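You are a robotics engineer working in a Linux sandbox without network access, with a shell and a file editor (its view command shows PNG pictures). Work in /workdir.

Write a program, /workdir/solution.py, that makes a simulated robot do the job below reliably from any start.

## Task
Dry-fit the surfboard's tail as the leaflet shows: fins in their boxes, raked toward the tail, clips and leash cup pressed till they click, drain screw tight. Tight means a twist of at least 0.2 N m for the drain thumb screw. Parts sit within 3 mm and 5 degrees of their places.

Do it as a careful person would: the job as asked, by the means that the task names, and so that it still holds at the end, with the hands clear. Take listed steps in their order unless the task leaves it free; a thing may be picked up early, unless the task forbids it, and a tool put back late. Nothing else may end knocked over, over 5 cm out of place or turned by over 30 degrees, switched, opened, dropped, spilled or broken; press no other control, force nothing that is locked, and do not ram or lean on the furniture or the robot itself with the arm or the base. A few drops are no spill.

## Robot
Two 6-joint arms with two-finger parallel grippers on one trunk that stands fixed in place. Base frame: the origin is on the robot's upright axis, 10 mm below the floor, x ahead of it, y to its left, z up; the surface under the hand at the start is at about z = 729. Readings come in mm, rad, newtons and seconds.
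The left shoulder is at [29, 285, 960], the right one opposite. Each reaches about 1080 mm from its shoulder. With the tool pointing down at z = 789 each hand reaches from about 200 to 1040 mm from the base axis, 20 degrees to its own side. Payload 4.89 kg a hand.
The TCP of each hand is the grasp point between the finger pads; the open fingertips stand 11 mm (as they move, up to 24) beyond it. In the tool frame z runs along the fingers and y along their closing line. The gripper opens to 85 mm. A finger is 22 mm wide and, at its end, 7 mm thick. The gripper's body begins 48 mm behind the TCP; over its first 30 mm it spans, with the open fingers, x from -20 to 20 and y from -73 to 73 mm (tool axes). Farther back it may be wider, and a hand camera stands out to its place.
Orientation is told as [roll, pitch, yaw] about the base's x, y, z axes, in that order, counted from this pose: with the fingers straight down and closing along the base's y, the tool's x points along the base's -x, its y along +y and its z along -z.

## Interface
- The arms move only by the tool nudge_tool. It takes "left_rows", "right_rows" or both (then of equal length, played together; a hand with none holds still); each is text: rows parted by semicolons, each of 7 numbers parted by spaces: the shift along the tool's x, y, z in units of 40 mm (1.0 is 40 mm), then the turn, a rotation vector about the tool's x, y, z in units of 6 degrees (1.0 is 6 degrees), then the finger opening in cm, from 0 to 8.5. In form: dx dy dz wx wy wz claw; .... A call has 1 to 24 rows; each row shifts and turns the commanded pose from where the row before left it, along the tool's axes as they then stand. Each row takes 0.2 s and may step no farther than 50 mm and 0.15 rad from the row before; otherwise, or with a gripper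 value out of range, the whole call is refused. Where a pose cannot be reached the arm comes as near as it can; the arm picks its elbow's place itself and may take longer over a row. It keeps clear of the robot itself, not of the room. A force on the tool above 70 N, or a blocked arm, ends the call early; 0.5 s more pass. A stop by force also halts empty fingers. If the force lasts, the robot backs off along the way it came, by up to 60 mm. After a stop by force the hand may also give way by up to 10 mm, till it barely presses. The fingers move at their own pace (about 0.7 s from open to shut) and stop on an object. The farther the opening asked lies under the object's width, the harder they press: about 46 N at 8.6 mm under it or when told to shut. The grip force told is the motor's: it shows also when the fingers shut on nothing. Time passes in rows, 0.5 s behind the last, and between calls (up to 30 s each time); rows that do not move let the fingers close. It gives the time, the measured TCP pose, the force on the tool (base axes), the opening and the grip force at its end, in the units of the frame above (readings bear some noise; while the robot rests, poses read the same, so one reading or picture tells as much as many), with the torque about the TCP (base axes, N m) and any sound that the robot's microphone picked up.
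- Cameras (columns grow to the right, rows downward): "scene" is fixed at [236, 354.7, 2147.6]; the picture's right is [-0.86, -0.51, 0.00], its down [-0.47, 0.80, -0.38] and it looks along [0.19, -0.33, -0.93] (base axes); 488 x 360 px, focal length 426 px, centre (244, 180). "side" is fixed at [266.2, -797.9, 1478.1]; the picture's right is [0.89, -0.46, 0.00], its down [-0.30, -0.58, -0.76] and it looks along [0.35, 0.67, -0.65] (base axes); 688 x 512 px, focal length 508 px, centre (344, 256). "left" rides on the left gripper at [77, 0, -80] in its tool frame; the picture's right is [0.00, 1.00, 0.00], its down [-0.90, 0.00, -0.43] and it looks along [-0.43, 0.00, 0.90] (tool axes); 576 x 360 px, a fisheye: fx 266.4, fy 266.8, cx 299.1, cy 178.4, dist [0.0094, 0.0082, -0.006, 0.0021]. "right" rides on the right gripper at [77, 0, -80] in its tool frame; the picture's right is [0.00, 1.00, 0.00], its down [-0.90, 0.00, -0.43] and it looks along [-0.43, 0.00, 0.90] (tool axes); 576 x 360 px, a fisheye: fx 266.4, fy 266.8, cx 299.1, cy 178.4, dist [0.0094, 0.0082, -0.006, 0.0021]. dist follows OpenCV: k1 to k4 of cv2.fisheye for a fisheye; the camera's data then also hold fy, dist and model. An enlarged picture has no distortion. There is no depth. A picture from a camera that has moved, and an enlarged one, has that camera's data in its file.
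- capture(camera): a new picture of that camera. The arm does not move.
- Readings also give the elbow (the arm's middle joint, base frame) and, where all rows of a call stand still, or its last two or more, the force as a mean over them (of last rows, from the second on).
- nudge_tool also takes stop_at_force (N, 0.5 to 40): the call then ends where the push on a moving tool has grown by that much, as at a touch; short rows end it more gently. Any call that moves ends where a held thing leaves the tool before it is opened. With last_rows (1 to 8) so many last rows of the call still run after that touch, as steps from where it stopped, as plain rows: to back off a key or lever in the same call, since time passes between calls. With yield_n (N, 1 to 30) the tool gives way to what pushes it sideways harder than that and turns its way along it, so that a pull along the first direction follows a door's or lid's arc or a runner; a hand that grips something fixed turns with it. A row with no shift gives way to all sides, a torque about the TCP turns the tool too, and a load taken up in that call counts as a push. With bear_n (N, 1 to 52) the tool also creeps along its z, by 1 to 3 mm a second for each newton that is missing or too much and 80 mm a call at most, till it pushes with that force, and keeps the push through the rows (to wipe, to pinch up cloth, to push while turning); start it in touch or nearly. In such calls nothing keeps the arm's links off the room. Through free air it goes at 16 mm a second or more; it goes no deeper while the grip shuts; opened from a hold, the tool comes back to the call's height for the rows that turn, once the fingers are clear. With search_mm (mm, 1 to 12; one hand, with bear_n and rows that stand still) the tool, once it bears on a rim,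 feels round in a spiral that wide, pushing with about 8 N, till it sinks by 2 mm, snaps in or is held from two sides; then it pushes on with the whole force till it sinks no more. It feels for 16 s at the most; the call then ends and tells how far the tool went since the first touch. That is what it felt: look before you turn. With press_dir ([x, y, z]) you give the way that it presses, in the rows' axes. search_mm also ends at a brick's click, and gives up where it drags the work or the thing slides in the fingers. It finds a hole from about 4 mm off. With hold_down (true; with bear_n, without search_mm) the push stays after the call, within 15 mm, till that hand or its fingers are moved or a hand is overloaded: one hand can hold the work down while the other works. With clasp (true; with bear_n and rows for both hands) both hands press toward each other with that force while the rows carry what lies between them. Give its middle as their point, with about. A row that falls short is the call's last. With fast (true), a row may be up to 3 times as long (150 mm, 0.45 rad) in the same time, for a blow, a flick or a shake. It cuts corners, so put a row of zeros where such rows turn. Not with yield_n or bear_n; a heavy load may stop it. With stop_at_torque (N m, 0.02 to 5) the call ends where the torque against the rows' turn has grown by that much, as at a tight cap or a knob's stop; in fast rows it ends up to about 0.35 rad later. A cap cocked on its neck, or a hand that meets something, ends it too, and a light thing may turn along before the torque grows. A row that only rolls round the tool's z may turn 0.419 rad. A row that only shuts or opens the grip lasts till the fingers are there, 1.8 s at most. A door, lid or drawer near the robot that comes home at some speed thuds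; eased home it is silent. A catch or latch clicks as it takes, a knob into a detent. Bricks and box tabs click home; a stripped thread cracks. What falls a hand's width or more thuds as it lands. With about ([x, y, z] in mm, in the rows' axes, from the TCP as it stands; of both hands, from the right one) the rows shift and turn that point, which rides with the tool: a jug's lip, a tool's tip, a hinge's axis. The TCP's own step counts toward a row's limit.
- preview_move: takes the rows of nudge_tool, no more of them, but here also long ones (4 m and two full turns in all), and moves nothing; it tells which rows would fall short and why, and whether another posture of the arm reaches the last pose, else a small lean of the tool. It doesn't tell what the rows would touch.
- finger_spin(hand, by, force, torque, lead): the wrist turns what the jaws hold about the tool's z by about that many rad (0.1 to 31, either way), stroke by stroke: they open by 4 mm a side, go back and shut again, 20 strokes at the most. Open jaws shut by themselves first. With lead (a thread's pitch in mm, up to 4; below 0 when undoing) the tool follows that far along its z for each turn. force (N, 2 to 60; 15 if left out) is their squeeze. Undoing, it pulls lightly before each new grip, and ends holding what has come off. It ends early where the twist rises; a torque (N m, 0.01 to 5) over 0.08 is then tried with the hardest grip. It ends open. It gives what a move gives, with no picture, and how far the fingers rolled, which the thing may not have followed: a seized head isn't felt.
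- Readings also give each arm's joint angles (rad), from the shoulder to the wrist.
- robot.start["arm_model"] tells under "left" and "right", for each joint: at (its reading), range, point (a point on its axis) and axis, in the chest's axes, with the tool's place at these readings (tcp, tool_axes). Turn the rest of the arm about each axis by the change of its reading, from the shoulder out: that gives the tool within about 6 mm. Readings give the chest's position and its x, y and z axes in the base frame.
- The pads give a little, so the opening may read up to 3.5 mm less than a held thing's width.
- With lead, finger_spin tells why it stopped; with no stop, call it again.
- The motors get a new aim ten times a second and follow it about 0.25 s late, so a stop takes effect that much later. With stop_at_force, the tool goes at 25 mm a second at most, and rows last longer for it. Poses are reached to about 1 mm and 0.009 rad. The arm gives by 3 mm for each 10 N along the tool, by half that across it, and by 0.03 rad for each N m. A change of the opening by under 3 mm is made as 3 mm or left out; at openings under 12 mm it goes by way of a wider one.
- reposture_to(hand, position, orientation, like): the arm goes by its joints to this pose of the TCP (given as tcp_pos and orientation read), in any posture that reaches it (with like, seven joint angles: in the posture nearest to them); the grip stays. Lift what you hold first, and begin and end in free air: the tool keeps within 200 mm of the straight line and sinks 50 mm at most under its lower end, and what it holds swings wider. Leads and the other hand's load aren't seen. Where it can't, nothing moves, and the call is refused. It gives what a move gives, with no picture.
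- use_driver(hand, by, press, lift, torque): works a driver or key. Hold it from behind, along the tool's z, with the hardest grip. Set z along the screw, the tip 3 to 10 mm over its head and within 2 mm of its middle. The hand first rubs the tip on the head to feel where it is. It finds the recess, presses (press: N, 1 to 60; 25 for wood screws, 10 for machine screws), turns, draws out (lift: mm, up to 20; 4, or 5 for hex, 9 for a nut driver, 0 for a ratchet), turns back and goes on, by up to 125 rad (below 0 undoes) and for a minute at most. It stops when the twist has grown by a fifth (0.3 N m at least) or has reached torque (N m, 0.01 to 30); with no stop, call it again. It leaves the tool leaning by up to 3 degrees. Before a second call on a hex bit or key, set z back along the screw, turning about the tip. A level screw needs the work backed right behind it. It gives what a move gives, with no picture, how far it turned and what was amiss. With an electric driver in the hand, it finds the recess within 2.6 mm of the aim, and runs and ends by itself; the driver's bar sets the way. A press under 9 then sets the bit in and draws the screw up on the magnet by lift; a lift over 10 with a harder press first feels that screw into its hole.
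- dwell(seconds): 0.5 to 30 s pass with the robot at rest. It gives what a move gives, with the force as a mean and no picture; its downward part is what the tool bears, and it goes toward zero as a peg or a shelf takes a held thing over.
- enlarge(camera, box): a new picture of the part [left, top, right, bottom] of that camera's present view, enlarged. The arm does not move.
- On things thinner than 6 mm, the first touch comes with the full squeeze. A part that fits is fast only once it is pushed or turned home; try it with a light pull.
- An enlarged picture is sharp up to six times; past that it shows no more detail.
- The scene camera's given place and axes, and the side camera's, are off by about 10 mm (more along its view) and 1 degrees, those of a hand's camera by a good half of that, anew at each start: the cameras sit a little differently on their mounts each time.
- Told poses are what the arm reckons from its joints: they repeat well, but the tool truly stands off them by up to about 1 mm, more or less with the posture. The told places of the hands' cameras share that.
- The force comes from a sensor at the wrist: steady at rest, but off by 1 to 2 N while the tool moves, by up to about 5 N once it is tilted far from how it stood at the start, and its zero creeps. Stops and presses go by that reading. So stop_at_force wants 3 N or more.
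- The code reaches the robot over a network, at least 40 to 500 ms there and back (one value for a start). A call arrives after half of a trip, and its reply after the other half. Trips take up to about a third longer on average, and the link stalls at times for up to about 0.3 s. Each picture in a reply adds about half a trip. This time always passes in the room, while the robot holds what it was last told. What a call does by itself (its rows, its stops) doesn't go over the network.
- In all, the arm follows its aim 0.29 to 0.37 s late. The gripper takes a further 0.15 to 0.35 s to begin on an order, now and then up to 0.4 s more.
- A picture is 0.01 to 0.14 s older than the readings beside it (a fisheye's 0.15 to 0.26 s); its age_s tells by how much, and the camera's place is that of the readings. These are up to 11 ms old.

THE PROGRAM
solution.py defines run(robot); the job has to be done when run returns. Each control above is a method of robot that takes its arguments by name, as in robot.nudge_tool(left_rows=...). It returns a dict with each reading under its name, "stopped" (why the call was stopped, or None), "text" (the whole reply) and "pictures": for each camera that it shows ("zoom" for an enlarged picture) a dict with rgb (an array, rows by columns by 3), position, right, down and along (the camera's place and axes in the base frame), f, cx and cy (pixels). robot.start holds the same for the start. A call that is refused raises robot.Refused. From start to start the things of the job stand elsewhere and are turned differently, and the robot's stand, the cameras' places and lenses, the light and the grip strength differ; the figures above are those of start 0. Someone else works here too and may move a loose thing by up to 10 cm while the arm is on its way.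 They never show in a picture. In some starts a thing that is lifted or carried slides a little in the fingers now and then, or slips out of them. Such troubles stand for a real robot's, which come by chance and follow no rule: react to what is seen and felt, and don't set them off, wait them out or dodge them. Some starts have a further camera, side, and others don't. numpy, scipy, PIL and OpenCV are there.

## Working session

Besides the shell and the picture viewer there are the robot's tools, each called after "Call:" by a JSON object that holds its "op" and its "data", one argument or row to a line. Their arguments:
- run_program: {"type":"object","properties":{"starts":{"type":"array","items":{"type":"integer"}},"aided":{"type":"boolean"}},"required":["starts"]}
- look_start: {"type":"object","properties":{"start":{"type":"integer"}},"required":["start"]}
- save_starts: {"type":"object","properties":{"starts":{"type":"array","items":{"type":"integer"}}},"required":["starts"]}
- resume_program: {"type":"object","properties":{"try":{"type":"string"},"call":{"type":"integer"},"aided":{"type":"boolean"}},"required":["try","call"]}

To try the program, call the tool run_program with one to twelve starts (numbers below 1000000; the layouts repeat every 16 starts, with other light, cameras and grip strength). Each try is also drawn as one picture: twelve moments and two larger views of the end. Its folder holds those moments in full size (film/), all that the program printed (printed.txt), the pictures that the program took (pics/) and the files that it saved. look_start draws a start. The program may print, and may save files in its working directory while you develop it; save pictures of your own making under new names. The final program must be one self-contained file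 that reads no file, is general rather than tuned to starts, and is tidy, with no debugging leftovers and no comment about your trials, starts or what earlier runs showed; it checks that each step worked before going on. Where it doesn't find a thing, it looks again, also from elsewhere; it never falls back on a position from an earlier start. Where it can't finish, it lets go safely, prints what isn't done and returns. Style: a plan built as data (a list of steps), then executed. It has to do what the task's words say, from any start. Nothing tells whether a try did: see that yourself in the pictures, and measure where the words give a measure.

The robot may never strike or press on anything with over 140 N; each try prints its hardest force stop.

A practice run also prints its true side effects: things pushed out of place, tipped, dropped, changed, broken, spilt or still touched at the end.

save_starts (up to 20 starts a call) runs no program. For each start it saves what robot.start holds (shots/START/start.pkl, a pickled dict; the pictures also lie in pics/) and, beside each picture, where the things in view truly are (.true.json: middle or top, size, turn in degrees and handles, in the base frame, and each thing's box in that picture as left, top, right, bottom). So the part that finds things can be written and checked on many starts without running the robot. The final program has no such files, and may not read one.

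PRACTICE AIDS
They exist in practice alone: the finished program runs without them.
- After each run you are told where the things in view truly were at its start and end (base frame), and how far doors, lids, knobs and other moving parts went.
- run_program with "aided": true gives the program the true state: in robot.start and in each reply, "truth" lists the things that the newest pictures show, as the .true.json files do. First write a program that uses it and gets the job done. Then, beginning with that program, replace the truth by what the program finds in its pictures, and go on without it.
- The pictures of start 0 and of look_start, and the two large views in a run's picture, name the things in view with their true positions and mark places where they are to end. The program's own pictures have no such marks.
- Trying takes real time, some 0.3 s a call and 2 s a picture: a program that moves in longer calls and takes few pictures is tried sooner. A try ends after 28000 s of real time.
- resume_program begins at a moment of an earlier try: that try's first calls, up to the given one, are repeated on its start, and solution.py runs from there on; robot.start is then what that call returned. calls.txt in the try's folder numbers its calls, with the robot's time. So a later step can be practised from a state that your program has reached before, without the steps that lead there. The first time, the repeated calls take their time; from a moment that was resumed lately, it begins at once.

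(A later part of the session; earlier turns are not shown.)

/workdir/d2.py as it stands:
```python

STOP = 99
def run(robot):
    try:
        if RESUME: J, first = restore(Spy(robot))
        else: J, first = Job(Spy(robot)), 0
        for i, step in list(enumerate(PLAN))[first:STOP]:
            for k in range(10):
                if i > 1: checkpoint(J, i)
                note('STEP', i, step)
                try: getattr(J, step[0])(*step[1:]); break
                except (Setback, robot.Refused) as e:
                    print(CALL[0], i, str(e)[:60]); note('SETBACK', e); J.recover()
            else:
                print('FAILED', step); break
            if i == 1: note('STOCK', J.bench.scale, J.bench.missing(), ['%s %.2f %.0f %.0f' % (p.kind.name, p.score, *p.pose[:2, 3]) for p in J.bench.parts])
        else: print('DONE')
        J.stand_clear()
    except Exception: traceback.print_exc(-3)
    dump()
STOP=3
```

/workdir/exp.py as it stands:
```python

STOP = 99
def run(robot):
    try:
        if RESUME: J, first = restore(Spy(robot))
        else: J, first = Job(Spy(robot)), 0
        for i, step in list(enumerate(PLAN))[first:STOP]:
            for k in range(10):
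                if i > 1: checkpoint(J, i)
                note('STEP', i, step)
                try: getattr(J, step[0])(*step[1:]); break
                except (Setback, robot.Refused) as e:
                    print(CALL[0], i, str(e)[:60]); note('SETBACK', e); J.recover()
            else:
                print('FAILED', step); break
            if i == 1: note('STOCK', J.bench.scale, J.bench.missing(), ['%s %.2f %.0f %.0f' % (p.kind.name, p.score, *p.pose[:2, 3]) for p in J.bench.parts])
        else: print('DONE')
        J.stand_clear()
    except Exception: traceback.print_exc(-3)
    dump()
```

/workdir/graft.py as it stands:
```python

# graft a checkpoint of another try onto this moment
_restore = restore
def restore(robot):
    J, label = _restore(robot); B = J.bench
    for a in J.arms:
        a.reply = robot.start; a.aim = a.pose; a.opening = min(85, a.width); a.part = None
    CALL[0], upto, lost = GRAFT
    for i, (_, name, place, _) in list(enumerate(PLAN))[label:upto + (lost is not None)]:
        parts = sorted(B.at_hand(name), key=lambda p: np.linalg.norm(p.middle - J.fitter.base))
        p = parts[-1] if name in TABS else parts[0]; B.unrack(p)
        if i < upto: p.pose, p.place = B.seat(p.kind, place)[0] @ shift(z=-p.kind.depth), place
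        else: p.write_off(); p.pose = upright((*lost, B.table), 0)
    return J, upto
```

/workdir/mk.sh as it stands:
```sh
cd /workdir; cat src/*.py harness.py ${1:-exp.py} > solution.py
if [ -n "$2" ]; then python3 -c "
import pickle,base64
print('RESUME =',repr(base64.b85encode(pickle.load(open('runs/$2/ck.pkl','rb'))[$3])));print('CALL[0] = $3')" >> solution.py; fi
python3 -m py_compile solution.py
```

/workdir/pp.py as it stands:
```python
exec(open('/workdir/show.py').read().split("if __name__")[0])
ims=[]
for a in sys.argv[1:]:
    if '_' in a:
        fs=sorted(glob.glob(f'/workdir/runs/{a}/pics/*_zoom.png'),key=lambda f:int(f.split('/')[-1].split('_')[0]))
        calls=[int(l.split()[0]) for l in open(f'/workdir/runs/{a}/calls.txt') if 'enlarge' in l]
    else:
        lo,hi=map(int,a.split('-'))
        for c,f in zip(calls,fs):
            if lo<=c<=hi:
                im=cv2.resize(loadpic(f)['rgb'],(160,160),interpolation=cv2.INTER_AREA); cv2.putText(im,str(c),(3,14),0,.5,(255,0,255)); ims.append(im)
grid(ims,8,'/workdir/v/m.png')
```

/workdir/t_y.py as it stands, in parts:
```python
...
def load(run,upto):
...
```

Call:
{"op": "run_program", "data": {
  "starts": [157,158,159,160,161,162,163,164,165,166,167,168]
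}}

```text
start 157: the program ran to its end; ended at 2107 s after 708 calls; force stops 0; side effects: none; picture: runs/068_start157/film.png
truly, at the start (base frame, mm): long fin box middle [720.0, -236.0, 741.0], turned -96.0 degrees; keel fin middle [749.0, -545.0, 825.0], turned 57.0 degrees; short fin box middle [593.0, -199.0, 741.0], turned -101.0 degrees; small side fin middle [575.0, -430.0, 796.0], turned 57.0 degrees; short fin box middle [831.0, -274.0, 741.0], turned -101.0 degrees; small side fin middle [619.0, -459.0, 796.0], turned 57.0 degrees; medium fin box middle [780.0, -244.0, 741.0], turned -100.0 degrees; large side fin middle [661.0, -489.0, 806.0], turned 57.0 degrees; medium fin box middle [637.0, -244.0, 741.0], turned -103.0 degrees; large side fin middle [705.0, -518.0, 806.0], turned 57.0 degrees; drain collar middle [553.0, -50.0, 741.0], turned -133.0 degrees; lock clip middle [462.0, -499.0, 751.0], turned -101.0 degrees; lock clip middle [472.0, -450.0, 751.0], turned -101.0 degrees; lock clip middle [482.0, -401.0, 751.0], turned -101.0 degrees; lock clip middle [492.0, -352.0, 751.0], turned -101.0 degrees; lock clip middle [502.0, -303.0, 751.0], turned -101.0 degrees
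truly, at the end (base frame, mm): long fin box middle [740.0, 95.0, 801.0], turned -102.0 degrees; keel fin middle [735.0, 68.0, 882.0], turned 78.0 degrees; short fin box middle [630.0, 103.0, 801.0], turned -102.0 degrees; small side fin middle [624.0, 75.0, 853.0], turned 78.0 degrees; short fin box middle [845.0, 58.0, 801.0], turned -102.0 degrees; small side fin middle [839.0, 30.0, 853.0], turned 78.0 degrees; medium fin box middle [931.0, 198.0, 801.0], turned 78.0 degrees; large side fin middle [602.0, 238.0, 863.0], turned 78.0 degrees; medium fin box middle [608.0, 266.0, 801.0], turned -102.0 degrees; large side fin middle [925.0, 169.0, 863.0], turned 78.0 degrees; drain collar middle [778.0, 271.0, 801.0], turned -147.0 degrees; lock clip middle [755.0, 164.0, 815.0], turned -102.0 degrees; lock clip middle [855.0, 102.0, 815.0], turned 78.0 degrees; lock clip middle [639.0, 148.0, 815.0], turned 78.0 degrees; lock clip middle [943.0, 253.0, 815.0], turned 78.0 degrees; lock clip middle [619.0, 321.0, 815.0], turned 78.0 degrees
the tail is fitted

start 158: the program crashed; ended at 2842 s after 903 calls; force stops 0; side effects: none; picture: runs/068_start158/film.png
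truly, at the start (base frame, mm): long fin box middle [697.0, 139.0, 731.0], turned -76.0 degrees; keel fin middle [894.0, -117.0, 813.0], turned 95.0 degrees; short fin box middle [596.0, 74.0, 731.0], turned -77.0 degrees; small side fin middle [689.0, -135.0, 784.0], turned 95.0 degrees; short fin box middle [824.0, 124.0, 731.0], turned -81.0 degrees; small side fin middle [740.0, -131.0, 784.0], turned 95.0 degrees; medium fin box middle [764.0, 151.0, 731.0], turned -81.0 degrees; large side fin middle [792.0, -128.0, 794.0], turned 95.0 degrees; medium fin box middle [643.0, 95.0, 731.0], turned -73.0 degrees; large side fin middle [843.0, -123.0, 794.0], turned 95.0 degrees; drain collar middle [462.0, 172.0, 731.0], turned -93.0 degrees; lock clip middle [518.0, -195.0, 740.0], turned -92.0 degrees; lock clip middle [520.0, -146.0, 740.0], turned -92.0 degrees; lock clip middle [522.0, -96.0, 740.0], turned -92.0 degrees; lock clip middle [524.0, -47.0, 740.0], turned -92.0 degrees; lock clip middle [526.0, 2.0, 740.0], turned -92.0 degrees
truly, at the end (base frame, mm): long fin box middle [602.0, 415.0, 790.0], turned -77.0 degrees; keel fin middle [894.0, -117.0, 813.0], turned 95.0 degrees; short fin box middle [499.0, 376.0, 790.0], turned -77.0 degrees; small side fin middle [689.0, -135.0, 784.0], turned 95.0 degrees; short fin box middle [711.0, 423.0, 790.0], turned -78.0 degrees; small side fin middle [740.0, -131.0, 784.0], turned 95.0 degrees; medium fin box middle [731.0, 585.0, 790.0], turned -77.0 degrees; large side fin middle [792.0, -128.0, 794.0], turned 95.0 degrees; medium fin box middle [413.0, 514.0, 790.0], turned -77.0 degrees; large side fin middle [843.0, -123.0, 794.0], turned 95.0 degrees; drain collar middle [134.0, 102.0,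 56.0], turned 177.0 degrees; lock clip middle [518.0, -195.0, 740.0], turned -92.0 degrees; lock clip middle [520.0, -146.0, 740.0], turned -92.0 degrees; lock clip middle [522.0, -96.0, 740.0], turned -92.0 degrees; lock clip middle [524.0, -47.0, 740.0], turned -92.0 degrees; lock clip middle [526.0, 2.0, 740.0], turned -92.0 degrees
setback: the left arm was held up: stopped in row 6 (left hand): the held thing left the tool; the commanded pose is now the measured one
setback: no loose collar was found
setback: the collar is not where it was
setback: no loose collar was found
Traceback (most recent call last):
  File "solution.py", line 2124, in run
    left = list(itertools.dropwhile(lambda step: job.attempt(*step), PLAN))
  File "solution.py", line 2124, in <lambda>
    left = list(itertools.dropwhile(lambda step: job.attempt(*step), PLAN))
                                                 ~~~~~~~~~~~^^^^^^^
  File "solution.py", line 2094, in attempt
    getattr(self, action)(*details)
    ~~~~~~~~~~~~~~~~~~~~~^^^^^^^^^^
  File "solution.py", line 2060, in fit
    self.fetch(self.bench.kit[name], place)
    ~~~~~~~~~~^^^^^^^^^^^^^^^^^^^^^^^^^^^^^
  File "solution.py", line 1876, in fetch
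    self.look_for(kind, place)
    ~~~~~~~~~~~~~^^^^^^^^^^^^^
  File "solution.py", line 1560, in look_for
    self.seek(part, place)
    ~~~~~~~~~^^^^^^^^^^^^^
  File "solution.py", line 1543, in seek
    bench.take_stock(first, point)
    ~~~~~~~~~~~~~~~~^^^^^^^^^^^^^^
  File "solution.py", line 1070, in take_stock
    self.fill_rack()
    ~~~~~~~~~~~~~~^^
  File "solution.py", line 1161, in fill_rack
    rack, = self.loose("rack")
    ^^^^^
ValueError: not enough values to unpack (expected 1, got 0)

start 159: the program ran to its end; ended at 2190 s after 762 calls; force stops 0; side effects: none; picture: runs/068_start159/film.png
truly, at the start (base frame, mm): long fin box middle [827.0, -16.0, 736.0], turned -91.0 degrees; keel fin middle [849.0, -339.0, 814.0], turned 96.0 degrees; short fin box middle [657.0, -19.0, 736.0], turned -112.0 degrees; small side fin middle [655.0, -361.0, 787.0], turned 96.0 degrees; short fin box middle [934.0, -16.0, 736.0], turned -97.0 degrees; small side fin middle [704.0, -356.0, 787.0], turned 96.0 degrees; medium fin box middle [871.0, -97.0, 736.0], turned -99.0 degrees; large side fin middle [752.0, -352.0, 796.0], turned 96.0 degrees; medium fin box middle [756.0, -64.0, 736.0], turned -96.0 degrees; large side fin middle [801.0, -346.0, 796.0], turned 96.0 degrees; drain collar middle [632.0, 191.0, 736.0], turned -127.0 degrees; lock clip middle [527.0, -350.0, 745.0], turned -100.0 degrees; lock clip middle [535.0, -304.0, 745.0], turned -100.0 degrees; lock clip middle [543.0, -258.0, 745.0], turned -100.0 degrees; lock clip middle [551.0, -212.0, 745.0], turned -100.0 degrees; lock clip middle [560.0, -165.0, 745.0], turned -100.0 degrees
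truly, at the end (base frame, mm): long fin box middle [819.0, 262.0, 792.0], turned -98.0 degrees; keel fin middle [816.0, 237.0, 867.0], turned 82.0 degrees; short fin box middle [715.0, 262.0, 792.0], turned -97.0 degrees; small side fin middle [711.0, 236.0, 840.0], turned 82.0 degrees; short fin box middle [919.0, 234.0, 792.0], turned -98.0 degrees; small side fin middle [916.0, 208.0, 840.0], turned 82.0 degrees; medium fin box middle [990.0, 372.0, 792.0], turned 82.0 degrees; large side fin middle [679.0, 386.0, 850.0], turned 82.0 degrees; medium fin box middle [683.0, 413.0, 792.0], turned 82.0 degrees; large side fin middle [986.0, 344.0, 850.0], turned 82.0 degrees; drain collar middle [841.0, 429.0, 792.0], turned 144.0 degrees; lock clip middle [828.0, 328.0, 805.0], turned -98.0 degrees; lock clip middle [925.0, 277.0, 805.0], turned 82.0 degrees; lock clip middle [721.0, 305.0, 805.0], turned -98.0 degrees; lock clip middle [997.0, 424.0, 805.0], turned -98.0 degrees; lock clip middle [690.0, 465.0, 805.0], turned -98.0 degrees
setback: the left arm was held up: stopped in row 8 (left hand): the held thing left the tool; the commanded pose is now the measured one
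setback: the medium box is not where it was
setback: the left arm was held up: stopped in row 19 (left hand): the held thing left the tool; the commanded pose is now the measured one
the tail is fitted

start 160: the program ran to its end; ended at 1989 s after 687 calls; force stops 0; side effects: none; picture: runs/068_start160/film.png
truly, at the start (base frame, mm): long fin box middle [717.0, -176.0, 742.0], turned -99.0 degrees; keel fin middle [767.0, -476.0, 829.0], turned 71.0 degrees; short fin box middle [582.0, -120.0, 742.0], turned -104.0 degrees; small side fin middle [563.0, -405.0, 799.0], turned 71.0 degrees; short fin box middle [836.0, -208.0, 742.0], turned -103.0 degrees; small side fin middle [614.0, -423.0, 799.0], turned 71.0 degrees; medium fin box middle [777.0, -218.0, 742.0], turned -95.0 degrees; large side fin middle [665.0, -442.0, 809.0], turned 71.0 degrees; medium fin box middle [652.0, -201.0, 742.0], turned -106.0 degrees; large side fin middle [716.0, -460.0, 809.0], turned 71.0 degrees; drain collar middle [534.0, -110.0, 742.0], turned -125.0 degrees; lock clip middle [412.0, -450.0, 752.0], turned -99.0 degrees; lock clip middle [421.0, -399.0, 752.0], turned -99.0 degrees; lock clip middle [429.0, -347.0, 752.0], turned -99.0 degrees; lock clip middle [437.0, -296.0, 752.0], turned -99.0 degrees; lock clip middle [445.0, -244.0, 752.0], turned -99.0 degrees
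truly, at the end (base frame, mm): long fin box middle [728.0, 117.0, 804.0], turned -101.0 degrees; keel fin middle [723.0, 89.0, 888.0], turned 79.0 degrees; short fin box middle [613.0, 123.0, 804.0], turned -101.0 degrees; small side fin middle [607.0, 95.0, 858.0], turned 79.0 degrees; short fin box middle [838.0, 79.0, 804.0], turned -101.0 degrees; small side fin middle [832.0, 50.0, 858.0], turned 79.0 degrees; medium fin box middle [925.0, 226.0, 804.0], turned 79.0 degrees; large side fin middle [582.0, 263.0, 868.0], turned 79.0 degrees; medium fin box middle [588.0, 293.0, 804.0], turned -101.0 degrees; large side fin middle [919.0, 197.0, 868.0], turned 79.0 degrees; drain collar middle [764.0, 300.0, 804.0], turned -88.0 degrees; lock clip middle [742.0, 189.0, 819.0], turned 79.0 degrees; lock clip middle [847.0, 126.0, 819.0], turned 79.0 degrees; lock clip middle [622.0, 170.0, 819.0], turned 79.0 degrees; lock clip middle [936.0, 283.0, 819.0], turned -101.0 degrees; lock clip middle [599.0, 350.0, 819.0], turned -101.0 degrees
setback: the left arm was held up: stopped in row 7 (left hand): the held thing left the tool; the commanded pose is now the measured one
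setback: the right arm was held up: stopped in row 7 (right hand): the held thing left the tool; the commanded pose is now the measured one
setback: the fingers met something on their way to the clip
the tail is fitted

start 161: the program ran to its end; ended at 1499 s after 593 calls; force stops 0; side effects: none; picture: runs/068_start161/film.png
truly, at the start (base frame, mm): long fin box middle [738.0, -63.0, 722.0], turned -93.0 degrees; keel fin middle [871.0, -329.0, 804.0], turned 104.0 degrees; short fin box middle [614.0, -121.0, 722.0], turned -94.0 degrees; small side fin middle [673.0, -378.0, 776.0], turned 104.0 degrees; short fin box middle [849.0, -85.0, 722.0], turned -86.0 degrees; small side fin middle [722.0, -366.0, 776.0], turned 104.0 degrees; medium fin box middle [791.0, -50.0, 722.0], turned -91.0 degrees; large side fin middle [772.0, -355.0, 786.0], turned 104.0 degrees; medium fin box middle [681.0, -20.0, 722.0], turned -98.0 degrees; large side fin middle [821.0, -343.0, 786.0], turned 104.0 degrees; drain collar middle [599.0, 6.0, 722.0], turned -61.0 degrees; lock clip middle [487.0, -374.0, 732.0], turned -98.0 degrees; lock clip middle [493.0, -326.0, 732.0], turned -98.0 degrees; lock clip middle [499.0, -277.0, 732.0], turned -98.0 degrees; lock clip middle [506.0, -228.0, 732.0], turned -98.0 degrees; lock clip middle [512.0, -180.0, 732.0], turned -98.0 degrees
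truly, at the end (base frame, mm): long fin box middle [688.0, 233.0, 781.0], turned -91.0 degrees; keel fin middle [688.0, 206.0, 860.0], turned 89.0 degrees; short fin box middle [580.0, 220.0, 781.0], turned -91.0 degrees; small side fin middle [580.0, 193.0, 832.0], turned 89.0 degrees; short fin box middle [796.0, 217.0, 781.0], turned -91.0 degrees; small side fin middle [796.0, 190.0, 832.0], turned 89.0 degrees; medium fin box middle [853.0, 368.0, 781.0], turned -91.0 degrees; large side fin middle [529.0, 345.0, 842.0], turned 89.0 degrees; medium fin box middle [529.0, 373.0, 781.0], turned -91.0 degrees; large side fin middle [852.0, 340.0, 842.0], turned 89.0 degrees; drain collar middle [691.0, 409.0, 781.0], turned 3.0 degrees; lock clip middle [690.0, 303.0, 795.0], turned -91.0 degrees; lock clip middle [797.0, 262.0, 795.0], turned 89.0 degrees; lock clip middle [581.0, 265.0, 795.0], turned -91.0 degrees; lock clip middle [853.0, 423.0, 795.0], turned -91.0 degrees; lock clip middle [530.0, 428.0, 795.0], turned -91.0 degrees
the tail is fitted

start 162: the program ran to its end; ended at 1891 s after 753 calls; force stops 0; side effects: none; picture: runs/068_start162/film.png
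truly, at the start (base frame, mm): long fin box middle [860.0, -38.0, 739.0], turned -90.0 degrees; keel fin middle [1000.0, -284.0, 820.0], turned 89.0 degrees; short fin box middle [716.0, 65.0, 739.0], turned -99.0 degrees; small side fin middle [799.0, -281.0, 792.0], turned 89.0 degrees; short fin box middle [980.0, 18.0, 739.0], turned -93.0 degrees; small side fin middle [849.0, -282.0, 792.0], turned 89.0 degrees; medium fin box middle [913.0, -15.0, 739.0], turned -88.0 degrees; large side fin middle [899.0, -284.0, 801.0], turned 89.0 degrees; medium fin box middle [804.0, -45.0, 739.0], turned -80.0 degrees; large side fin middle [949.0, -285.0, 801.0], turned 89.0 degrees; drain collar middle [592.0, 108.0, 739.0], turned -93.0 degrees; lock clip middle [639.0, -346.0, 749.0], turned -97.0 degrees; lock clip middle [645.0, -299.0, 749.0], turned -97.0 degrees; lock clip middle [651.0, -251.0, 749.0], turned -97.0 degrees; lock clip middle [658.0, -203.0, 749.0], turned -97.0 degrees; lock clip middle [664.0, -156.0, 749.0], turned -97.0 degrees
truly, at the end (base frame, mm): long fin box middle [784.0, 313.0, 797.0], turned -85.0 degrees; keel fin middle [783.0, 287.0, 874.0], turned 95.0 degrees; short fin box middle [679.0, 290.0, 797.0], turned -85.0 degrees; small side fin middle [682.0, 263.0, 847.0], turned 95.0 degrees; short fin box middle [891.0, 307.0, 797.0], turned -85.0 degrees; small side fin middle [893.0, 281.0, 847.0], turned 95.0 degrees; medium fin box middle [931.0, 460.0, 797.0], turned -85.0 degrees; large side fin middle [617.0, 406.0, 856.0], turned 95.0 degrees; medium fin box middle [615.0, 434.0, 797.0], turned -85.0 degrees; large side fin middle [934.0, 432.0, 856.0], turned 95.0 degrees; drain collar middle [770.0, 485.0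, 797.0], turned -114.0 degrees; lock clip middle [778.0, 381.0, 810.0], turned -85.0 degrees; lock clip middle [887.0, 351.0, 810.0], turned 95.0 degrees; lock clip middle [676.0, 334.0, 810.0], turned -85.0 degrees; lock clip middle [927.0, 514.0, 810.0], turned -84.0 degrees; lock clip middle [610.0, 488.0, 810.0], turned -85.0 degrees
setback: the left arm was held up: stopped in row 1 (left hand): the held thing left the tool; the commanded pose is now the measured one
setback: the left arm was held up: stopped in row 16 (left hand): the held thing left the tool; the commanded pose is now the measured one
setback: the fingers did not close on the clip
the tail is fitted

start 163: the program ran to its end; ended at 3605 s after 1186 calls; force stops 2, the hardest at 70 N; side effects: none; picture: runs/068_start163/film.png
truly, at the start (base frame, mm): long fin box middle [724.0, 12.0, 724.0], turned -91.0 degrees; keel fin middle [852.0, -210.0, 810.0], turned 101.0 degrees; short fin box middle [563.0, 4.0, 724.0], turned -79.0 degrees; small side fin middle [641.0, -250.0, 780.0], turned 101.0 degrees; short fin box middle [837.0, 15.0, 724.0], turned -81.0 degrees; small side fin middle [694.0, -240.0, 780.0], turned 101.0 degrees; medium fin box middle [785.0, 25.0, 724.0], turned -83.0 degrees; large side fin middle [747.0, -231.0, 790.0], turned 101.0 degrees; medium fin box middle [660.0, -30.0, 724.0], turned -85.0 degrees; large side fin middle [800.0, -221.0, 790.0], turned 101.0 degrees; drain collar middle [458.0, 240.0, 724.0], turned -69.0 degrees; lock clip middle [523.0, -268.0, 734.0], turned -82.0 degrees; lock clip middle [516.0, -216.0, 734.0], turned -82.0 degrees; lock clip middle [508.0, -165.0, 734.0], turned -82.0 degrees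; lock clip middle [500.0, -114.0, 734.0], turned -82.0 degrees; lock clip middle [493.0, -63.0, 734.0], turned -82.0 degrees
truly, at the end (base frame, mm): long fin box middle [639.0, 341.0, 786.0], turned -84.0 degrees; keel fin middle [643.0, 313.0, 869.0], turned 96.0 degrees; short fin box middle [529.0, 313.0, 786.0], turned -84.0 degrees; small side fin middle [532.0, 284.0, 839.0], turned 96.0 degrees; short fin box middle [754.0, 338.0, 786.0], turned -84.0 degrees; small side fin middle [757.0, 310.0, 839.0], turned 96.0 degrees; medium fin box middle [793.0, 503.0, 786.0], turned -84.0 degrees; large side fin middle [458.0, 436.0, 849.0], turned 97.0 degrees; medium fin box middle [454.0, 466.0, 786.0], turned -84.0 degrees; large side fin middle [797.0, 473.0, 849.0], turned 97.0 degrees; drain collar middle [619.0, 526.0, 786.0], turned -141.0 degrees; lock clip middle [523.0, -268.0, 734.0], turned -82.0 degrees; lock clip middle [618.0, -102.0, 720.0], turned 46.0 degrees; lock clip middle [523.0, 360.0, 800.0], turned -84.0 degrees; lock clip middle [787.0, 561.0, 800.0], turned -83.0 degrees; lock clip middle [448.0, 523.0, 800.0], turned -84.0 degrees
setback: the large fin has swung in the fingers
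setback: the left arm was held up: stopped in row 5 (left hand): the held thing left the tool; the commanded pose is now the measured one
setback: the left arm was held up: stopped in row 13 (left hand): the held thing left the tool; the commanded pose is now the measured one
setback: the left arm was held up: stopped in row 12 (left hand): the held thing left the tool; the commanded pose is now the measured one
setback: the clip has shifted in the fingers
setback: the left arm was held up: stopped in row 1 (left hand): the held thing left the tool; the commanded pose is now the measured one
setback: the left arm was held up: stopped in row 10 (left hand): the held thing left the tool; the commanded pose is now the measured one
setback: the left arm was held up: stopped in row 17 (left hand): the held thing left the tool; the commanded pose is now the measured one
setback: the fingers did not close on the clip
setback: the fingers did not close on the clip
setback: the fingers did not close on the clip
setback: the fingers did not close on the clip
setback: the clip has shifted in the fingers
setback: the left arm was held up: stopped in row 19 (left hand): the held thing left the tool; the commanded pose is now the measured one
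setback: the fingers did not close on the clip
setback: the fingers did not close on the clip
setback: the fingers did not close on the clip
setback: the fingers did not close on the clip
setback: the fingers did not close on the clip
setback: the fingers did not close on the clip
setback: the fingers did not close on the clip
not done: fit, clip, rear right, click
not done: fit, clip, middle, click

start 164: the program ran to its end; ended at 1729 s after 644 calls; force stops 0; side effects: none; picture: runs/068_start164/film.png
truly, at the start (base frame, mm): long fin box middle [741.0, 55.0, 732.0], turned -78.0 degrees; keel fin middle [828.0, -173.0, 811.0], turned 110.0 degrees; short fin box middle [584.0, -9.0, 732.0], turned -82.0 degrees; small side fin middle [643.0, -240.0, 783.0], turned 110.0 degrees; short fin box middle [857.0, 41.0, 732.0], turned -100.0 degrees; small side fin middle [689.0, -224.0, 783.0], turned 110.0 degrees; medium fin box middle [795.0, 47.0, 732.0], turned -83.0 degrees; large side fin middle [736.0, -208.0, 793.0], turned 110.0 degrees; medium fin box middle [659.0, 66.0, 732.0], turned -74.0 degrees; large side fin middle [782.0, -191.0, 793.0], turned 110.0 degrees; drain collar middle [491.0, 236.0, 732.0], turned -56.0 degrees; lock clip middle [517.0, -217.0, 741.0], turned -91.0 degrees; lock clip middle [517.0, -169.0, 741.0], turned -91.0 degrees; lock clip middle [518.0, -122.0, 741.0], turned -91.0 degrees; lock clip middle [518.0, -75.0, 741.0], turned -91.0 degrees; lock clip middle [519.0, -27.0, 741.0], turned -91.0 degrees
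truly, at the end (base frame, mm): long fin box middle [648.0, 363.0, 789.0], turned -83.0 degrees; keel fin middle [651.0, 337.0, 865.0], turned 97.0 degrees; short fin box middle [546.0, 336.0, 789.0], turned -83.0 degrees; small side fin middle [550.0, 310.0, 837.0], turned 97.0 degrees; short fin box middle [753.0, 362.0, 789.0], turned -83.0 degrees; small side fin middle [757.0, 336.0, 837.0], turned 97.0 degrees; medium fin box middle [786.0, 514.0, 789.0], turned -83.0 degrees; large side fin middle [481.0, 448.0, 847.0], turned 97.0 degrees; medium fin box middle [477.0, 475.0, 789.0], turned -83.0 degrees; large side fin middle [790.0, 487.0, 847.0], turned 97.0 degrees; drain collar middle [627.0, 533.0, 789.0], turned -116.0 degrees; lock clip middle [640.0, 430.0, 802.0], turned 97.0 degrees; lock clip middle [748.0, 406.0, 802.0], turned -84.0 degrees; lock clip middle [541.0, 380.0, 802.0], turned -83.0 degrees; lock clip middle [780.0, 567.0, 802.0], turned -83.0 degrees; lock clip middle [470.0, 528.0, 802.0], turned -83.0 degrees
setback: the left arm was held up: stopped in row 23 (left hand): the held thing left the tool; the commanded pose is now the measured one
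setback: the small fin has shifted in the fingers
the tail is fitted

start 165: the program ran to its end; ended at 1921 s after 745 calls; force stops 0; side effects: none; picture: runs/068_start165/film.png
truly, at the start (base frame, mm): long fin box middle [740.0, 2.0, 734.0], turned -91.0 degrees; keel fin middle [803.0, -270.0, 812.0], turned 97.0 degrees; short fin box middle [559.0, -26.0, 734.0], turned -103.0 degrees; small side fin middle [609.0, -294.0, 785.0], turned 97.0 degrees; short fin box middle [844.0, -81.0, 734.0], turned -94.0 degrees; small side fin middle [657.0, -289.0, 785.0], turned 97.0 degrees; medium fin box middle [783.0, -77.0, 734.0], turned -91.0 degrees; large side fin middle [706.0, -284.0, 794.0], turned 97.0 degrees; medium fin box middle [664.0, -50.0, 734.0], turned -100.0 degrees; large side fin middle [755.0, -278.0, 794.0], turned 97.0 degrees; drain collar middle [445.0, 186.0, 734.0], turned -97.0 degrees; lock clip middle [446.0, -341.0, 743.0], turned -95.0 degrees; lock clip middle [451.0, -294.0, 743.0], turned -95.0 degrees; lock clip middle [455.0, -247.0, 743.0], turned -95.0 degrees; lock clip middle [459.0, -200.0, 743.0], turned -95.0 degrees; lock clip middle [463.0, -153.0, 743.0], turned -95.0 degrees
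truly, at the end (base frame, mm): long fin box middle [683.0, 257.0, 790.0], turned -91.0 degrees; keel fin middle [683.0, 231.0, 866.0], turned 89.0 degrees; short fin box middle [579.0, 245.0, 790.0], turned -91.0 degrees; small side fin middle [578.0, 218.0, 839.0], turned 89.0 degrees; short fin box middle [787.0, 241.0, 790.0], turned -91.0 degrees; small side fin middle [786.0, 215.0, 839.0], turned 89.0 degrees; medium fin box middle [842.0, 386.0, 790.0], turned -91.0 degrees; large side fin middle [530.0, 365.0, 848.0], turned 89.0 degrees; medium fin box middle [530.0, 393.0, 790.0], turned -91.0 degrees; large side fin middle [841.0, 359.0, 848.0], turned 89.0 degrees; drain collar middle [687.0, 427.0, 790.0], turned -130.0 degrees; lock clip middle [684.0, 324.0, 803.0], turned -91.0 degrees; lock clip middle [787.0, 284.0, 803.0], turned -91.0 degrees; lock clip middle [580.0, 288.0, 803.0], turned -91.0 degrees; lock clip middle [842.0, 439.0, 803.0], turned -91.0 degrees; lock clip middle [531.0, 445.0, 803.0], turned -91.0 degrees
setback: the left arm was held up: stopped in row 4 (left hand): the held thing left the tool; the commanded pose is now the measured one
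setback: the left arm was held up: it has met something
setback: the left arm was held up: stopped in row 3 (left hand): the held thing left the tool; the commanded pose is now the measured one
the tail is fitted

start 166: the program ran to its end; ended at 1777 s after 668 calls; force stops 0; side effects: none; picture: runs/068_start166/film.png
truly, at the start (base frame, mm): long fin box middle [730.0, -178.0, 732.0], turned -102.0 degrees; keel fin middle [778.0, -459.0, 814.0], turned 71.0 degrees; short fin box middle [587.0, -209.0, 732.0], turned -103.0 degrees; small side fin middle [584.0, -391.0, 785.0], turned 71.0 degrees; short fin box middle [860.0, -191.0, 732.0], turned -106.0 degrees; small side fin middle [632.0, -408.0, 785.0], turned 71.0 degrees; medium fin box middle [783.0, -157.0, 732.0], turned -103.0 degrees; large side fin middle [680.0, -426.0, 795.0], turned 71.0 degrees; medium fin box middle [684.0, -150.0, 732.0], turned -104.0 degrees; large side fin middle [729.0, -443.0, 795.0], turned 71.0 degrees; drain collar middle [528.0, 0.0, 732.0], turned -101.0 degrees; lock clip middle [470.0, -455.0, 741.0], turned -103.0 degrees; lock clip middle [481.0, -407.0, 741.0], turned -103.0 degrees; lock clip middle [492.0, -359.0, 741.0], turned -103.0 degrees; lock clip middle [504.0, -311.0, 741.0], turned -103.0 degrees; lock clip middle [515.0, -263.0, 741.0], turned -103.0 degrees
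truly, at the end (base frame, mm): long fin box middle [750.0, 123.0, 791.0], turned -102.0 degrees; keel fin middle [745.0, 97.0, 870.0], turned 78.0 degrees; short fin box middle [640.0, 130.0, 791.0], turned -102.0 degrees; small side fin middle [635.0, 103.0, 842.0], turned 78.0 degrees; short fin box middle [854.0, 86.0, 791.0], turned -102.0 degrees; small side fin middle [848.0, 59.0, 842.0], turned 78.0 degrees; medium fin box middle [937.0, 226.0, 791.0], turned -102.0 degrees; large side fin middle [612.0, 263.0, 852.0], turned 78.0 degrees; medium fin box middle [618.0, 292.0, 791.0], turned -102.0 degrees; large side fin middle [931.0, 198.0, 852.0], turned 78.0 degrees; drain collar middle [785.0, 297.0, 791.0], turned -132.0 degrees; lock clip middle [764.0, 192.0, 805.0], turned -102.0 degrees; lock clip middle [862.0, 131.0, 805.0], turned 78.0 degrees; lock clip middle [649.0, 175.0, 805.0], turned 78.0 degrees; lock clip middle [948.0, 280.0, 805.0], turned 78.0 degrees; lock clip middle [629.0, 345.0, 805.0], turned -102.0 degrees
the tail is fitted

start 167: the program ran to its end; ended at 2030 s after 796 calls; force stops 0; side effects: none; picture: runs/068_start167/film.png
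truly, at the start (base frame, mm): long fin box middle [720.0, -152.0, 729.0], turned -105.0 degrees; keel fin middle [871.0, -496.0, 818.0], turned 64.0 degrees; short fin box middle [589.0, -145.0, 729.0], turned -98.0 degrees; small side fin middle [671.0, -400.0, 787.0], turned 64.0 degrees; short fin box middle [838.0, -230.0, 729.0], turned -99.0 degrees; small side fin middle [721.0, -424.0, 787.0], turned 64.0 degrees; medium fin box middle [787.0, -188.0, 729.0], turned -97.0 degrees; large side fin middle [770.0, -450.0, 798.0], turned 64.0 degrees; medium fin box middle [654.0, -159.0, 729.0], turned -99.0 degrees; large side fin middle [820.0, -474.0, 798.0], turned 64.0 degrees; drain collar middle [540.0, 14.0, 729.0], turned -61.0 degrees; lock clip middle [446.0, -408.0, 739.0], turned -99.0 degrees; lock clip middle [454.0, -355.0, 739.0], turned -99.0 degrees; lock clip middle [462.0, -303.0, 739.0], turned -99.0 degrees; lock clip middle [471.0, -250.0, 739.0], turned -99.0 degrees; lock clip middle [479.0, -197.0, 739.0], turned -99.0 degrees
truly, at the end (base frame, mm): long fin box middle [725.0, 165.0, 793.0], turned -98.0 degrees; keel fin middle [721.0, 136.0, 879.0], turned 82.0 degrees; short fin box middle [605.0, 167.0, 793.0], turned -99.0 degrees; small side fin middle [601.0, 137.0, 848.0], turned 81.0 degrees; short fin box middle [838.0, 132.0, 793.0], turned -98.0 degrees; small side fin middle [834.0, 102.0, 848.0], turned 82.0 degrees; medium fin box middle [921.0, 287.0, 793.0], turned 82.0 degrees; large side fin middle [568.0, 308.0, 859.0], turned 81.0 degrees; medium fin box middle [572.0, 339.0, 793.0], turned -99.0 degrees; large side fin middle [917.0, 256.0, 859.0], turned 82.0 degrees; drain collar middle [753.0, 355.0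, 793.0], turned -145.0 degrees; lock clip middle [735.0, 240.0, 808.0], turned -98.0 degrees; lock clip middle [845.0, 180.0, 808.0], turned 81.0 degrees; lock clip middle [613.0, 215.0, 808.0], turned -99.0 degrees; lock clip middle [930.0, 346.0, 808.0], turned -99.0 degrees; lock clip middle [581.0, 398.0, 808.0], turned -99.0 degrees
setback: the left arm was held up: stopped in row 5 (left hand): the held thing left the tool; the commanded pose is now the measured one
setback: the medium box is not where it was
setback: the keel has shifted in the fingers
setback: the left arm was held up: stopped in row 6 (left hand): the held thing left the tool; the commanded pose is now the measured one
setback: the left arm was held up: stopped in row 17 (left hand): the held thing left the tool; the commanded pose is now the measured one
setback: the left arm was held up: stopped in row 14 (left hand): the held thing left the tool; the commanded pose is now the measured one
the tail is fitted

start 168: the program ran to its end; ended at 1625 s after 650 calls; force stops 0; side effects: none; picture: runs/068_start168/film.png
truly, at the start (base frame, mm): long fin box middle [723.0, -65.0, 722.0], turned -87.0 degrees; keel fin middle [783.0, -405.0, 803.0], turned 66.0 degrees; short fin box middle [543.0, -22.0, 722.0], turned -98.0 degrees; small side fin middle [599.0, -324.0, 775.0], turned 66.0 degrees; short fin box middle [857.0, -94.0, 722.0], turned -88.0 degrees; small side fin middle [645.0, -345.0, 775.0], turned 66.0 degrees; medium fin box middle [793.0, -111.0, 722.0], turned -84.0 degrees; large side fin middle [690.0, -366.0, 784.0], turned 66.0 degrees; medium fin box middle [661.0, -57.0, 722.0], turned -84.0 degrees; large side fin middle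 [736.0, -387.0, 784.0], turned 66.0 degrees; drain collar middle [446.0, 140.0, 722.0], turned -82.0 degrees; lock clip middle [501.0, -372.0, 731.0], turned -90.0 degrees; lock clip middle [501.0, -324.0, 731.0], turned -90.0 degrees; lock clip middle [501.0, -276.0, 731.0], turned -90.0 degrees; lock clip middle [501.0, -227.0, 731.0], turned -90.0 degrees; lock clip middle [500.0, -179.0, 731.0], turned -90.0 degrees
truly, at the end (base frame, mm): long fin box middle [688.0, 227.0, 780.0], turned -92.0 degrees; keel fin middle [687.0, 201.0, 858.0], turned 88.0 degrees; short fin box middle [581.0, 215.0, 780.0], turned -92.0 degrees; small side fin middle [580.0, 188.0, 830.0], turned 88.0 degrees; short fin box middle [794.0, 209.0, 780.0], turned -92.0 degrees; small side fin middle [793.0, 182.0, 830.0], turned 88.0 degrees; medium fin box middle [851.0, 358.0, 780.0], turned -92.0 degrees; large side fin middle [532.0, 339.0, 839.0], turned 88.0 degrees; medium fin box middle [532.0, 367.0, 780.0], turned -92.0 degrees; large side fin middle [851.0, 330.0, 839.0], turned 88.0 degrees; drain collar middle [693.0, 401.0, 780.0], turned -119.0 degrees; lock clip middle [690.0, 295.0, 793.0], turned -91.0 degrees; lock clip middle [795.0, 253.0, 793.0], turned 88.0 degrees; lock clip middle [582.0, 260.0, 793.0], turned -92.0 degrees; lock clip middle [853.0, 411.0, 793.0], turned -92.0 degrees; lock clip middle [534.0, 421.0, 793.0], turned -92.0 degrees
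setback: the left arm was held up: stopped in row 10 (left hand): the held thing left the tool; the commanded pose is now the measured one
the tail is fitted
```

```bash
cd /workdir && python3 pp.py 063_start152 0-0 068_start163 1040-1186; grep -i "stop\|force" runs/068_start163/calls.txt | head; ls runs/068_start163
```

```text
calls.txt
film
film.png
pics
printed.txt
solution.py
```

View /workdir/v/m.png

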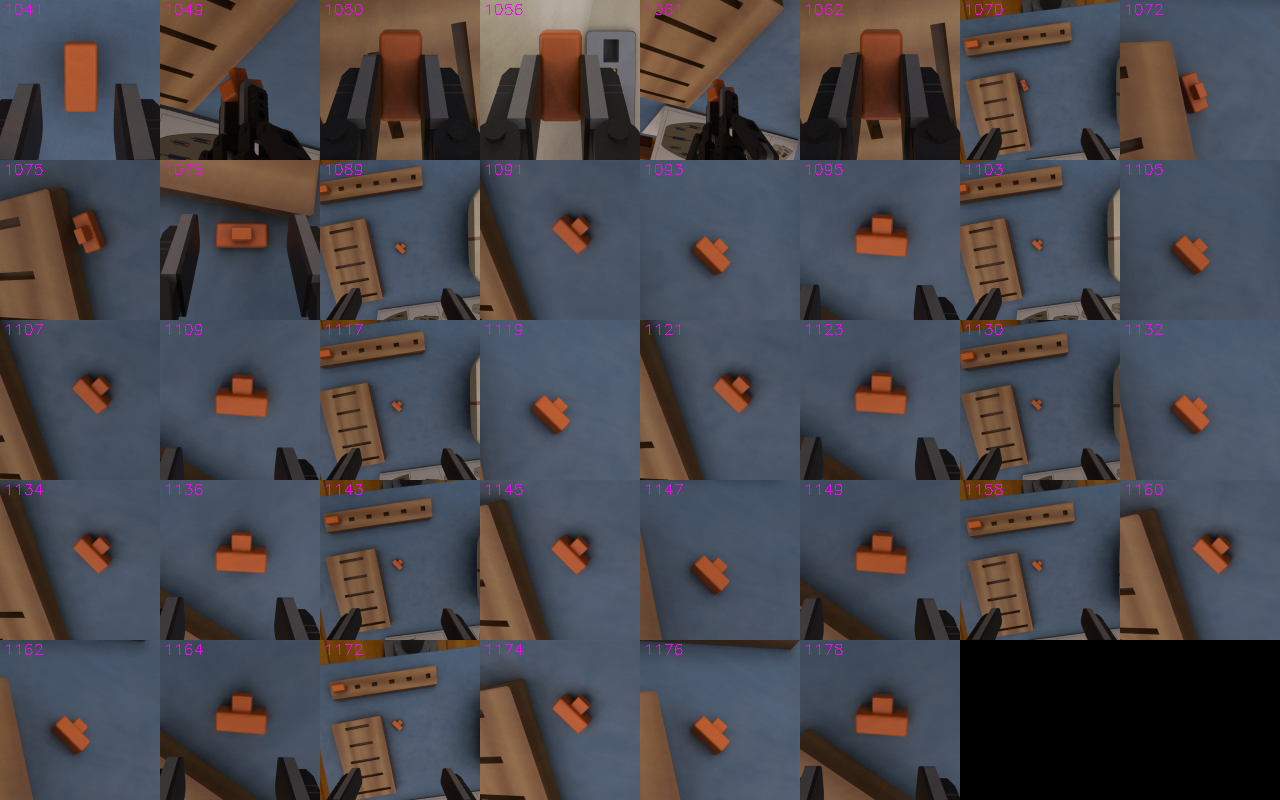

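```bash
cd /workdir && awk '$1>=1095 && $1<=1102' runs/068_start163/calls.txt; sh mk.sh d2.py; python3 pp.py 068_start163 850-1040
```

```text
1095 3209.8 s enlarge
1096 3211.5 s nudge_tool
1097 3213.6 s nudge_tool
1098 3215.4 s nudge_tool
1099 3217.6 s nudge_tool
1100 3218.7 s nudge_tool
1101 3219.9 s nudge_tool
1102 3224.2 s nudge_tool
```

Call:
{"op": "run_program", "data": {
  "starts": [163]
}}

```text
start 163: the program ran to its end; ended at 198 s after 83 calls; force stops 0; side effects: none; picture: runs/069_start163/film.png
truly, at the start (base frame, mm): long fin box middle [724.0, 12.0, 724.0], turned -91.0 degrees; keel fin middle [852.0, -210.0, 810.0], turned 101.0 degrees; short fin box middle [563.0, 4.0, 724.0], turned -79.0 degrees; small side fin middle [641.0, -250.0, 780.0], turned 101.0 degrees; short fin box middle [837.0, 15.0, 724.0], turned -81.0 degrees; small side fin middle [694.0, -240.0, 780.0], turned 101.0 degrees; medium fin box middle [785.0, 25.0, 724.0], turned -83.0 degrees; large side fin middle [747.0, -231.0, 790.0], turned 101.0 degrees; medium fin box middle [660.0, -30.0, 724.0], turned -85.0 degrees; large side fin middle [800.0, -221.0, 790.0], turned 101.0 degrees; drain collar middle [458.0, 240.0, 724.0], turned -69.0 degrees; lock clip middle [523.0, -268.0, 734.0], turned -82.0 degrees; lock clip middle [516.0, -216.0, 734.0], turned -82.0 degrees; lock clip middle [508.0, -165.0, 734.0], turned -82.0 degrees; lock clip middle [500.0, -114.0, 734.0], turned -82.0 degrees; lock clip middle [493.0, -63.0, 734.0], turned -82.0 degrees
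truly, at the end (base frame, mm): long fin box middle [724.0, 12.0, 724.0], turned -91.0 degrees; keel fin middle [852.0, -210.0, 810.0], turned 101.0 degrees; short fin box middle [529.0, 313.0, 786.0], turned -83.0 degrees; small side fin middle [641.0, -250.0, 780.0], turned 101.0 degrees; short fin box middle [837.0, 15.0, 724.0], turned -81.0 degrees; small side fin middle [694.0, -240.0, 780.0], turned 101.0 degrees; medium fin box middle [785.0, 25.0, 724.0], turned -83.0 degrees; large side fin middle [747.0, -231.0, 790.0], turned 101.0 degrees; medium fin box middle [660.0, -30.0, 724.0], turned -85.0 degrees; large side fin middle [800.0, -221.0, 790.0], turned 101.0 degrees; drain collar middle [458.0, 240.0, 724.0], turned -69.0 degrees; lock clip middle [523.0, -268.0, 734.0], turned -82.0 degrees; lock clip middle [516.0, -216.0, 734.0], turned -82.0 degrees; lock clip middle [508.0, -165.0, 734.0], turned -82.0 degrees; lock clip middle [500.0, -114.0, 734.0], turned -82.0 degrees; lock clip middle [493.0, -63.0, 734.0], turned -82.0 degrees
DONE
```

View /workdir/v/m.png

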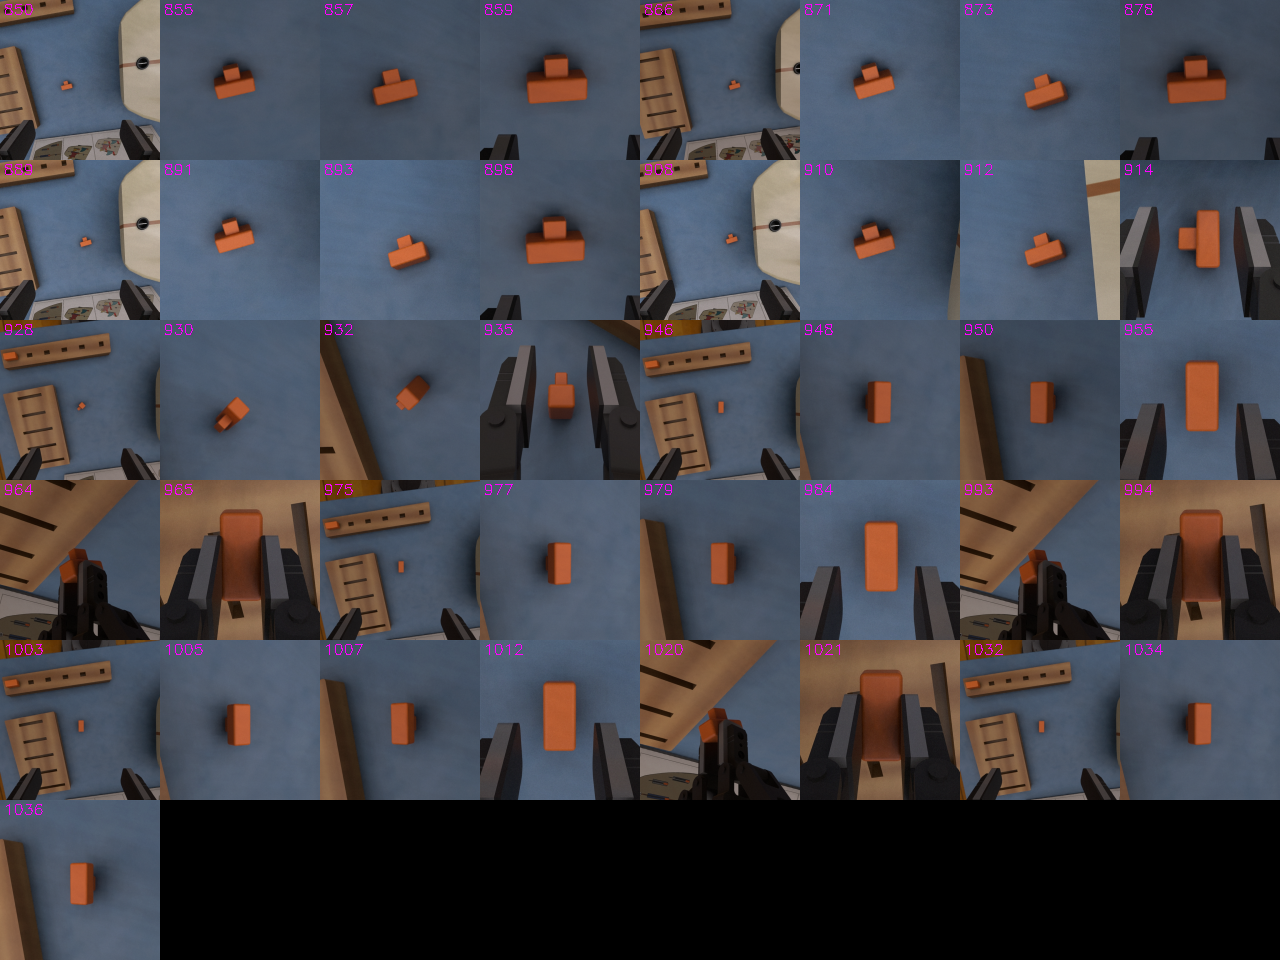

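```bash
cd /workdir && (cat exp.py graft.py; echo "STOP=19; GRAFT=(1088,18,(618,-102)); snap_after('close_on', radius=60)") > d3.py; sh mk.sh d3.py 069_start163 $(python3 -c "
import pickle;print(min(pickle.load(open('runs/069_start163/ck.pkl','rb'))))") && echo ok
```

```text
ok
```

Call:
{"op": "resume_program", "data": {
  "try": "068_start163",
  "call": 1088
}}

```text
start 163: the program ran to its end; ended at 3796 s after 152 calls; force stops 1, the hardest at 70 N; side effects: none; picture: runs/070_start163/film.png
truly, at the start (base frame, mm): long fin box middle [724.0, 12.0, 724.0], turned -91.0 degrees; keel fin middle [852.0, -210.0, 810.0], turned 101.0 degrees; short fin box middle [563.0, 4.0, 724.0], turned -79.0 degrees; small side fin middle [641.0, -250.0, 780.0], turned 101.0 degrees; short fin box middle [837.0, 15.0, 724.0], turned -81.0 degrees; small side fin middle [694.0, -240.0, 780.0], turned 101.0 degrees; medium fin box middle [785.0, 25.0, 724.0], turned -83.0 degrees; large side fin middle [747.0, -231.0, 790.0], turned 101.0 degrees; medium fin box middle [660.0, -30.0, 724.0], turned -85.0 degrees; large side fin middle [800.0, -221.0, 790.0], turned 101.0 degrees; drain collar middle [458.0, 240.0, 724.0], turned -69.0 degrees; lock clip middle [523.0, -268.0, 734.0], turned -82.0 degrees; lock clip middle [516.0, -216.0, 734.0], turned -82.0 degrees; lock clip middle [508.0, -165.0, 734.0], turned -82.0 degrees; lock clip middle [500.0, -114.0, 734.0], turned -82.0 degrees; lock clip middle [493.0, -63.0, 734.0], turned -82.0 degrees
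truly, at the end (base frame, mm): long fin box middle [639.0, 341.0, 786.0], turned -84.0 degrees; keel fin middle [643.0, 313.0, 869.0], turned 96.0 degrees; short fin box middle [529.0, 313.0, 786.0], turned -84.0 degrees; small side fin middle [532.0, 284.0, 839.0], turned 96.0 degrees; short fin box middle [754.0, 338.0, 786.0], turned -84.0 degrees; small side fin middle [757.0, 310.0, 839.0], turned 96.0 degrees; medium fin box middle [793.0, 503.0, 786.0], turned -84.0 degrees; large side fin middle [458.0, 436.0, 849.0], turned 97.0 degrees; medium fin box middle [454.0, 466.0, 786.0], turned -84.0 degrees; large side fin middle [797.0, 473.0, 849.0], turned 97.0 degrees; drain collar middle [619.0, 526.0, 786.0], turned -141.0 degrees; lock clip middle [523.0, -268.0, 734.0], turned -82.0 degrees; lock clip middle [619.0, -98.0, 720.0], turned 44.0 degrees; lock clip middle [523.0, 360.0, 800.0], turned -84.0 degrees; lock clip middle [787.0, 561.0, 800.0], turned -83.0 degrees; lock clip middle [448.0, 523.0, 800.0], turned -84.0 degrees
1104 18 the fingers did not close on the clip
1119 18 the fingers did not close on the clip
1134 18 the fingers did not close on the clip
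1149 18 the fingers did not close on the clip
1164 18 the fingers did not close on the clip
1179 18 the fingers did not close on the clip
1194 18 the fingers did not close on the clip
1209 18 the fingers did not close on the clip
1224 18 the fingers did not close on the clip
1238 18 the fingers did not close on the clip
FAILED ('fit', 'clip', 'rear right', 'click')
```

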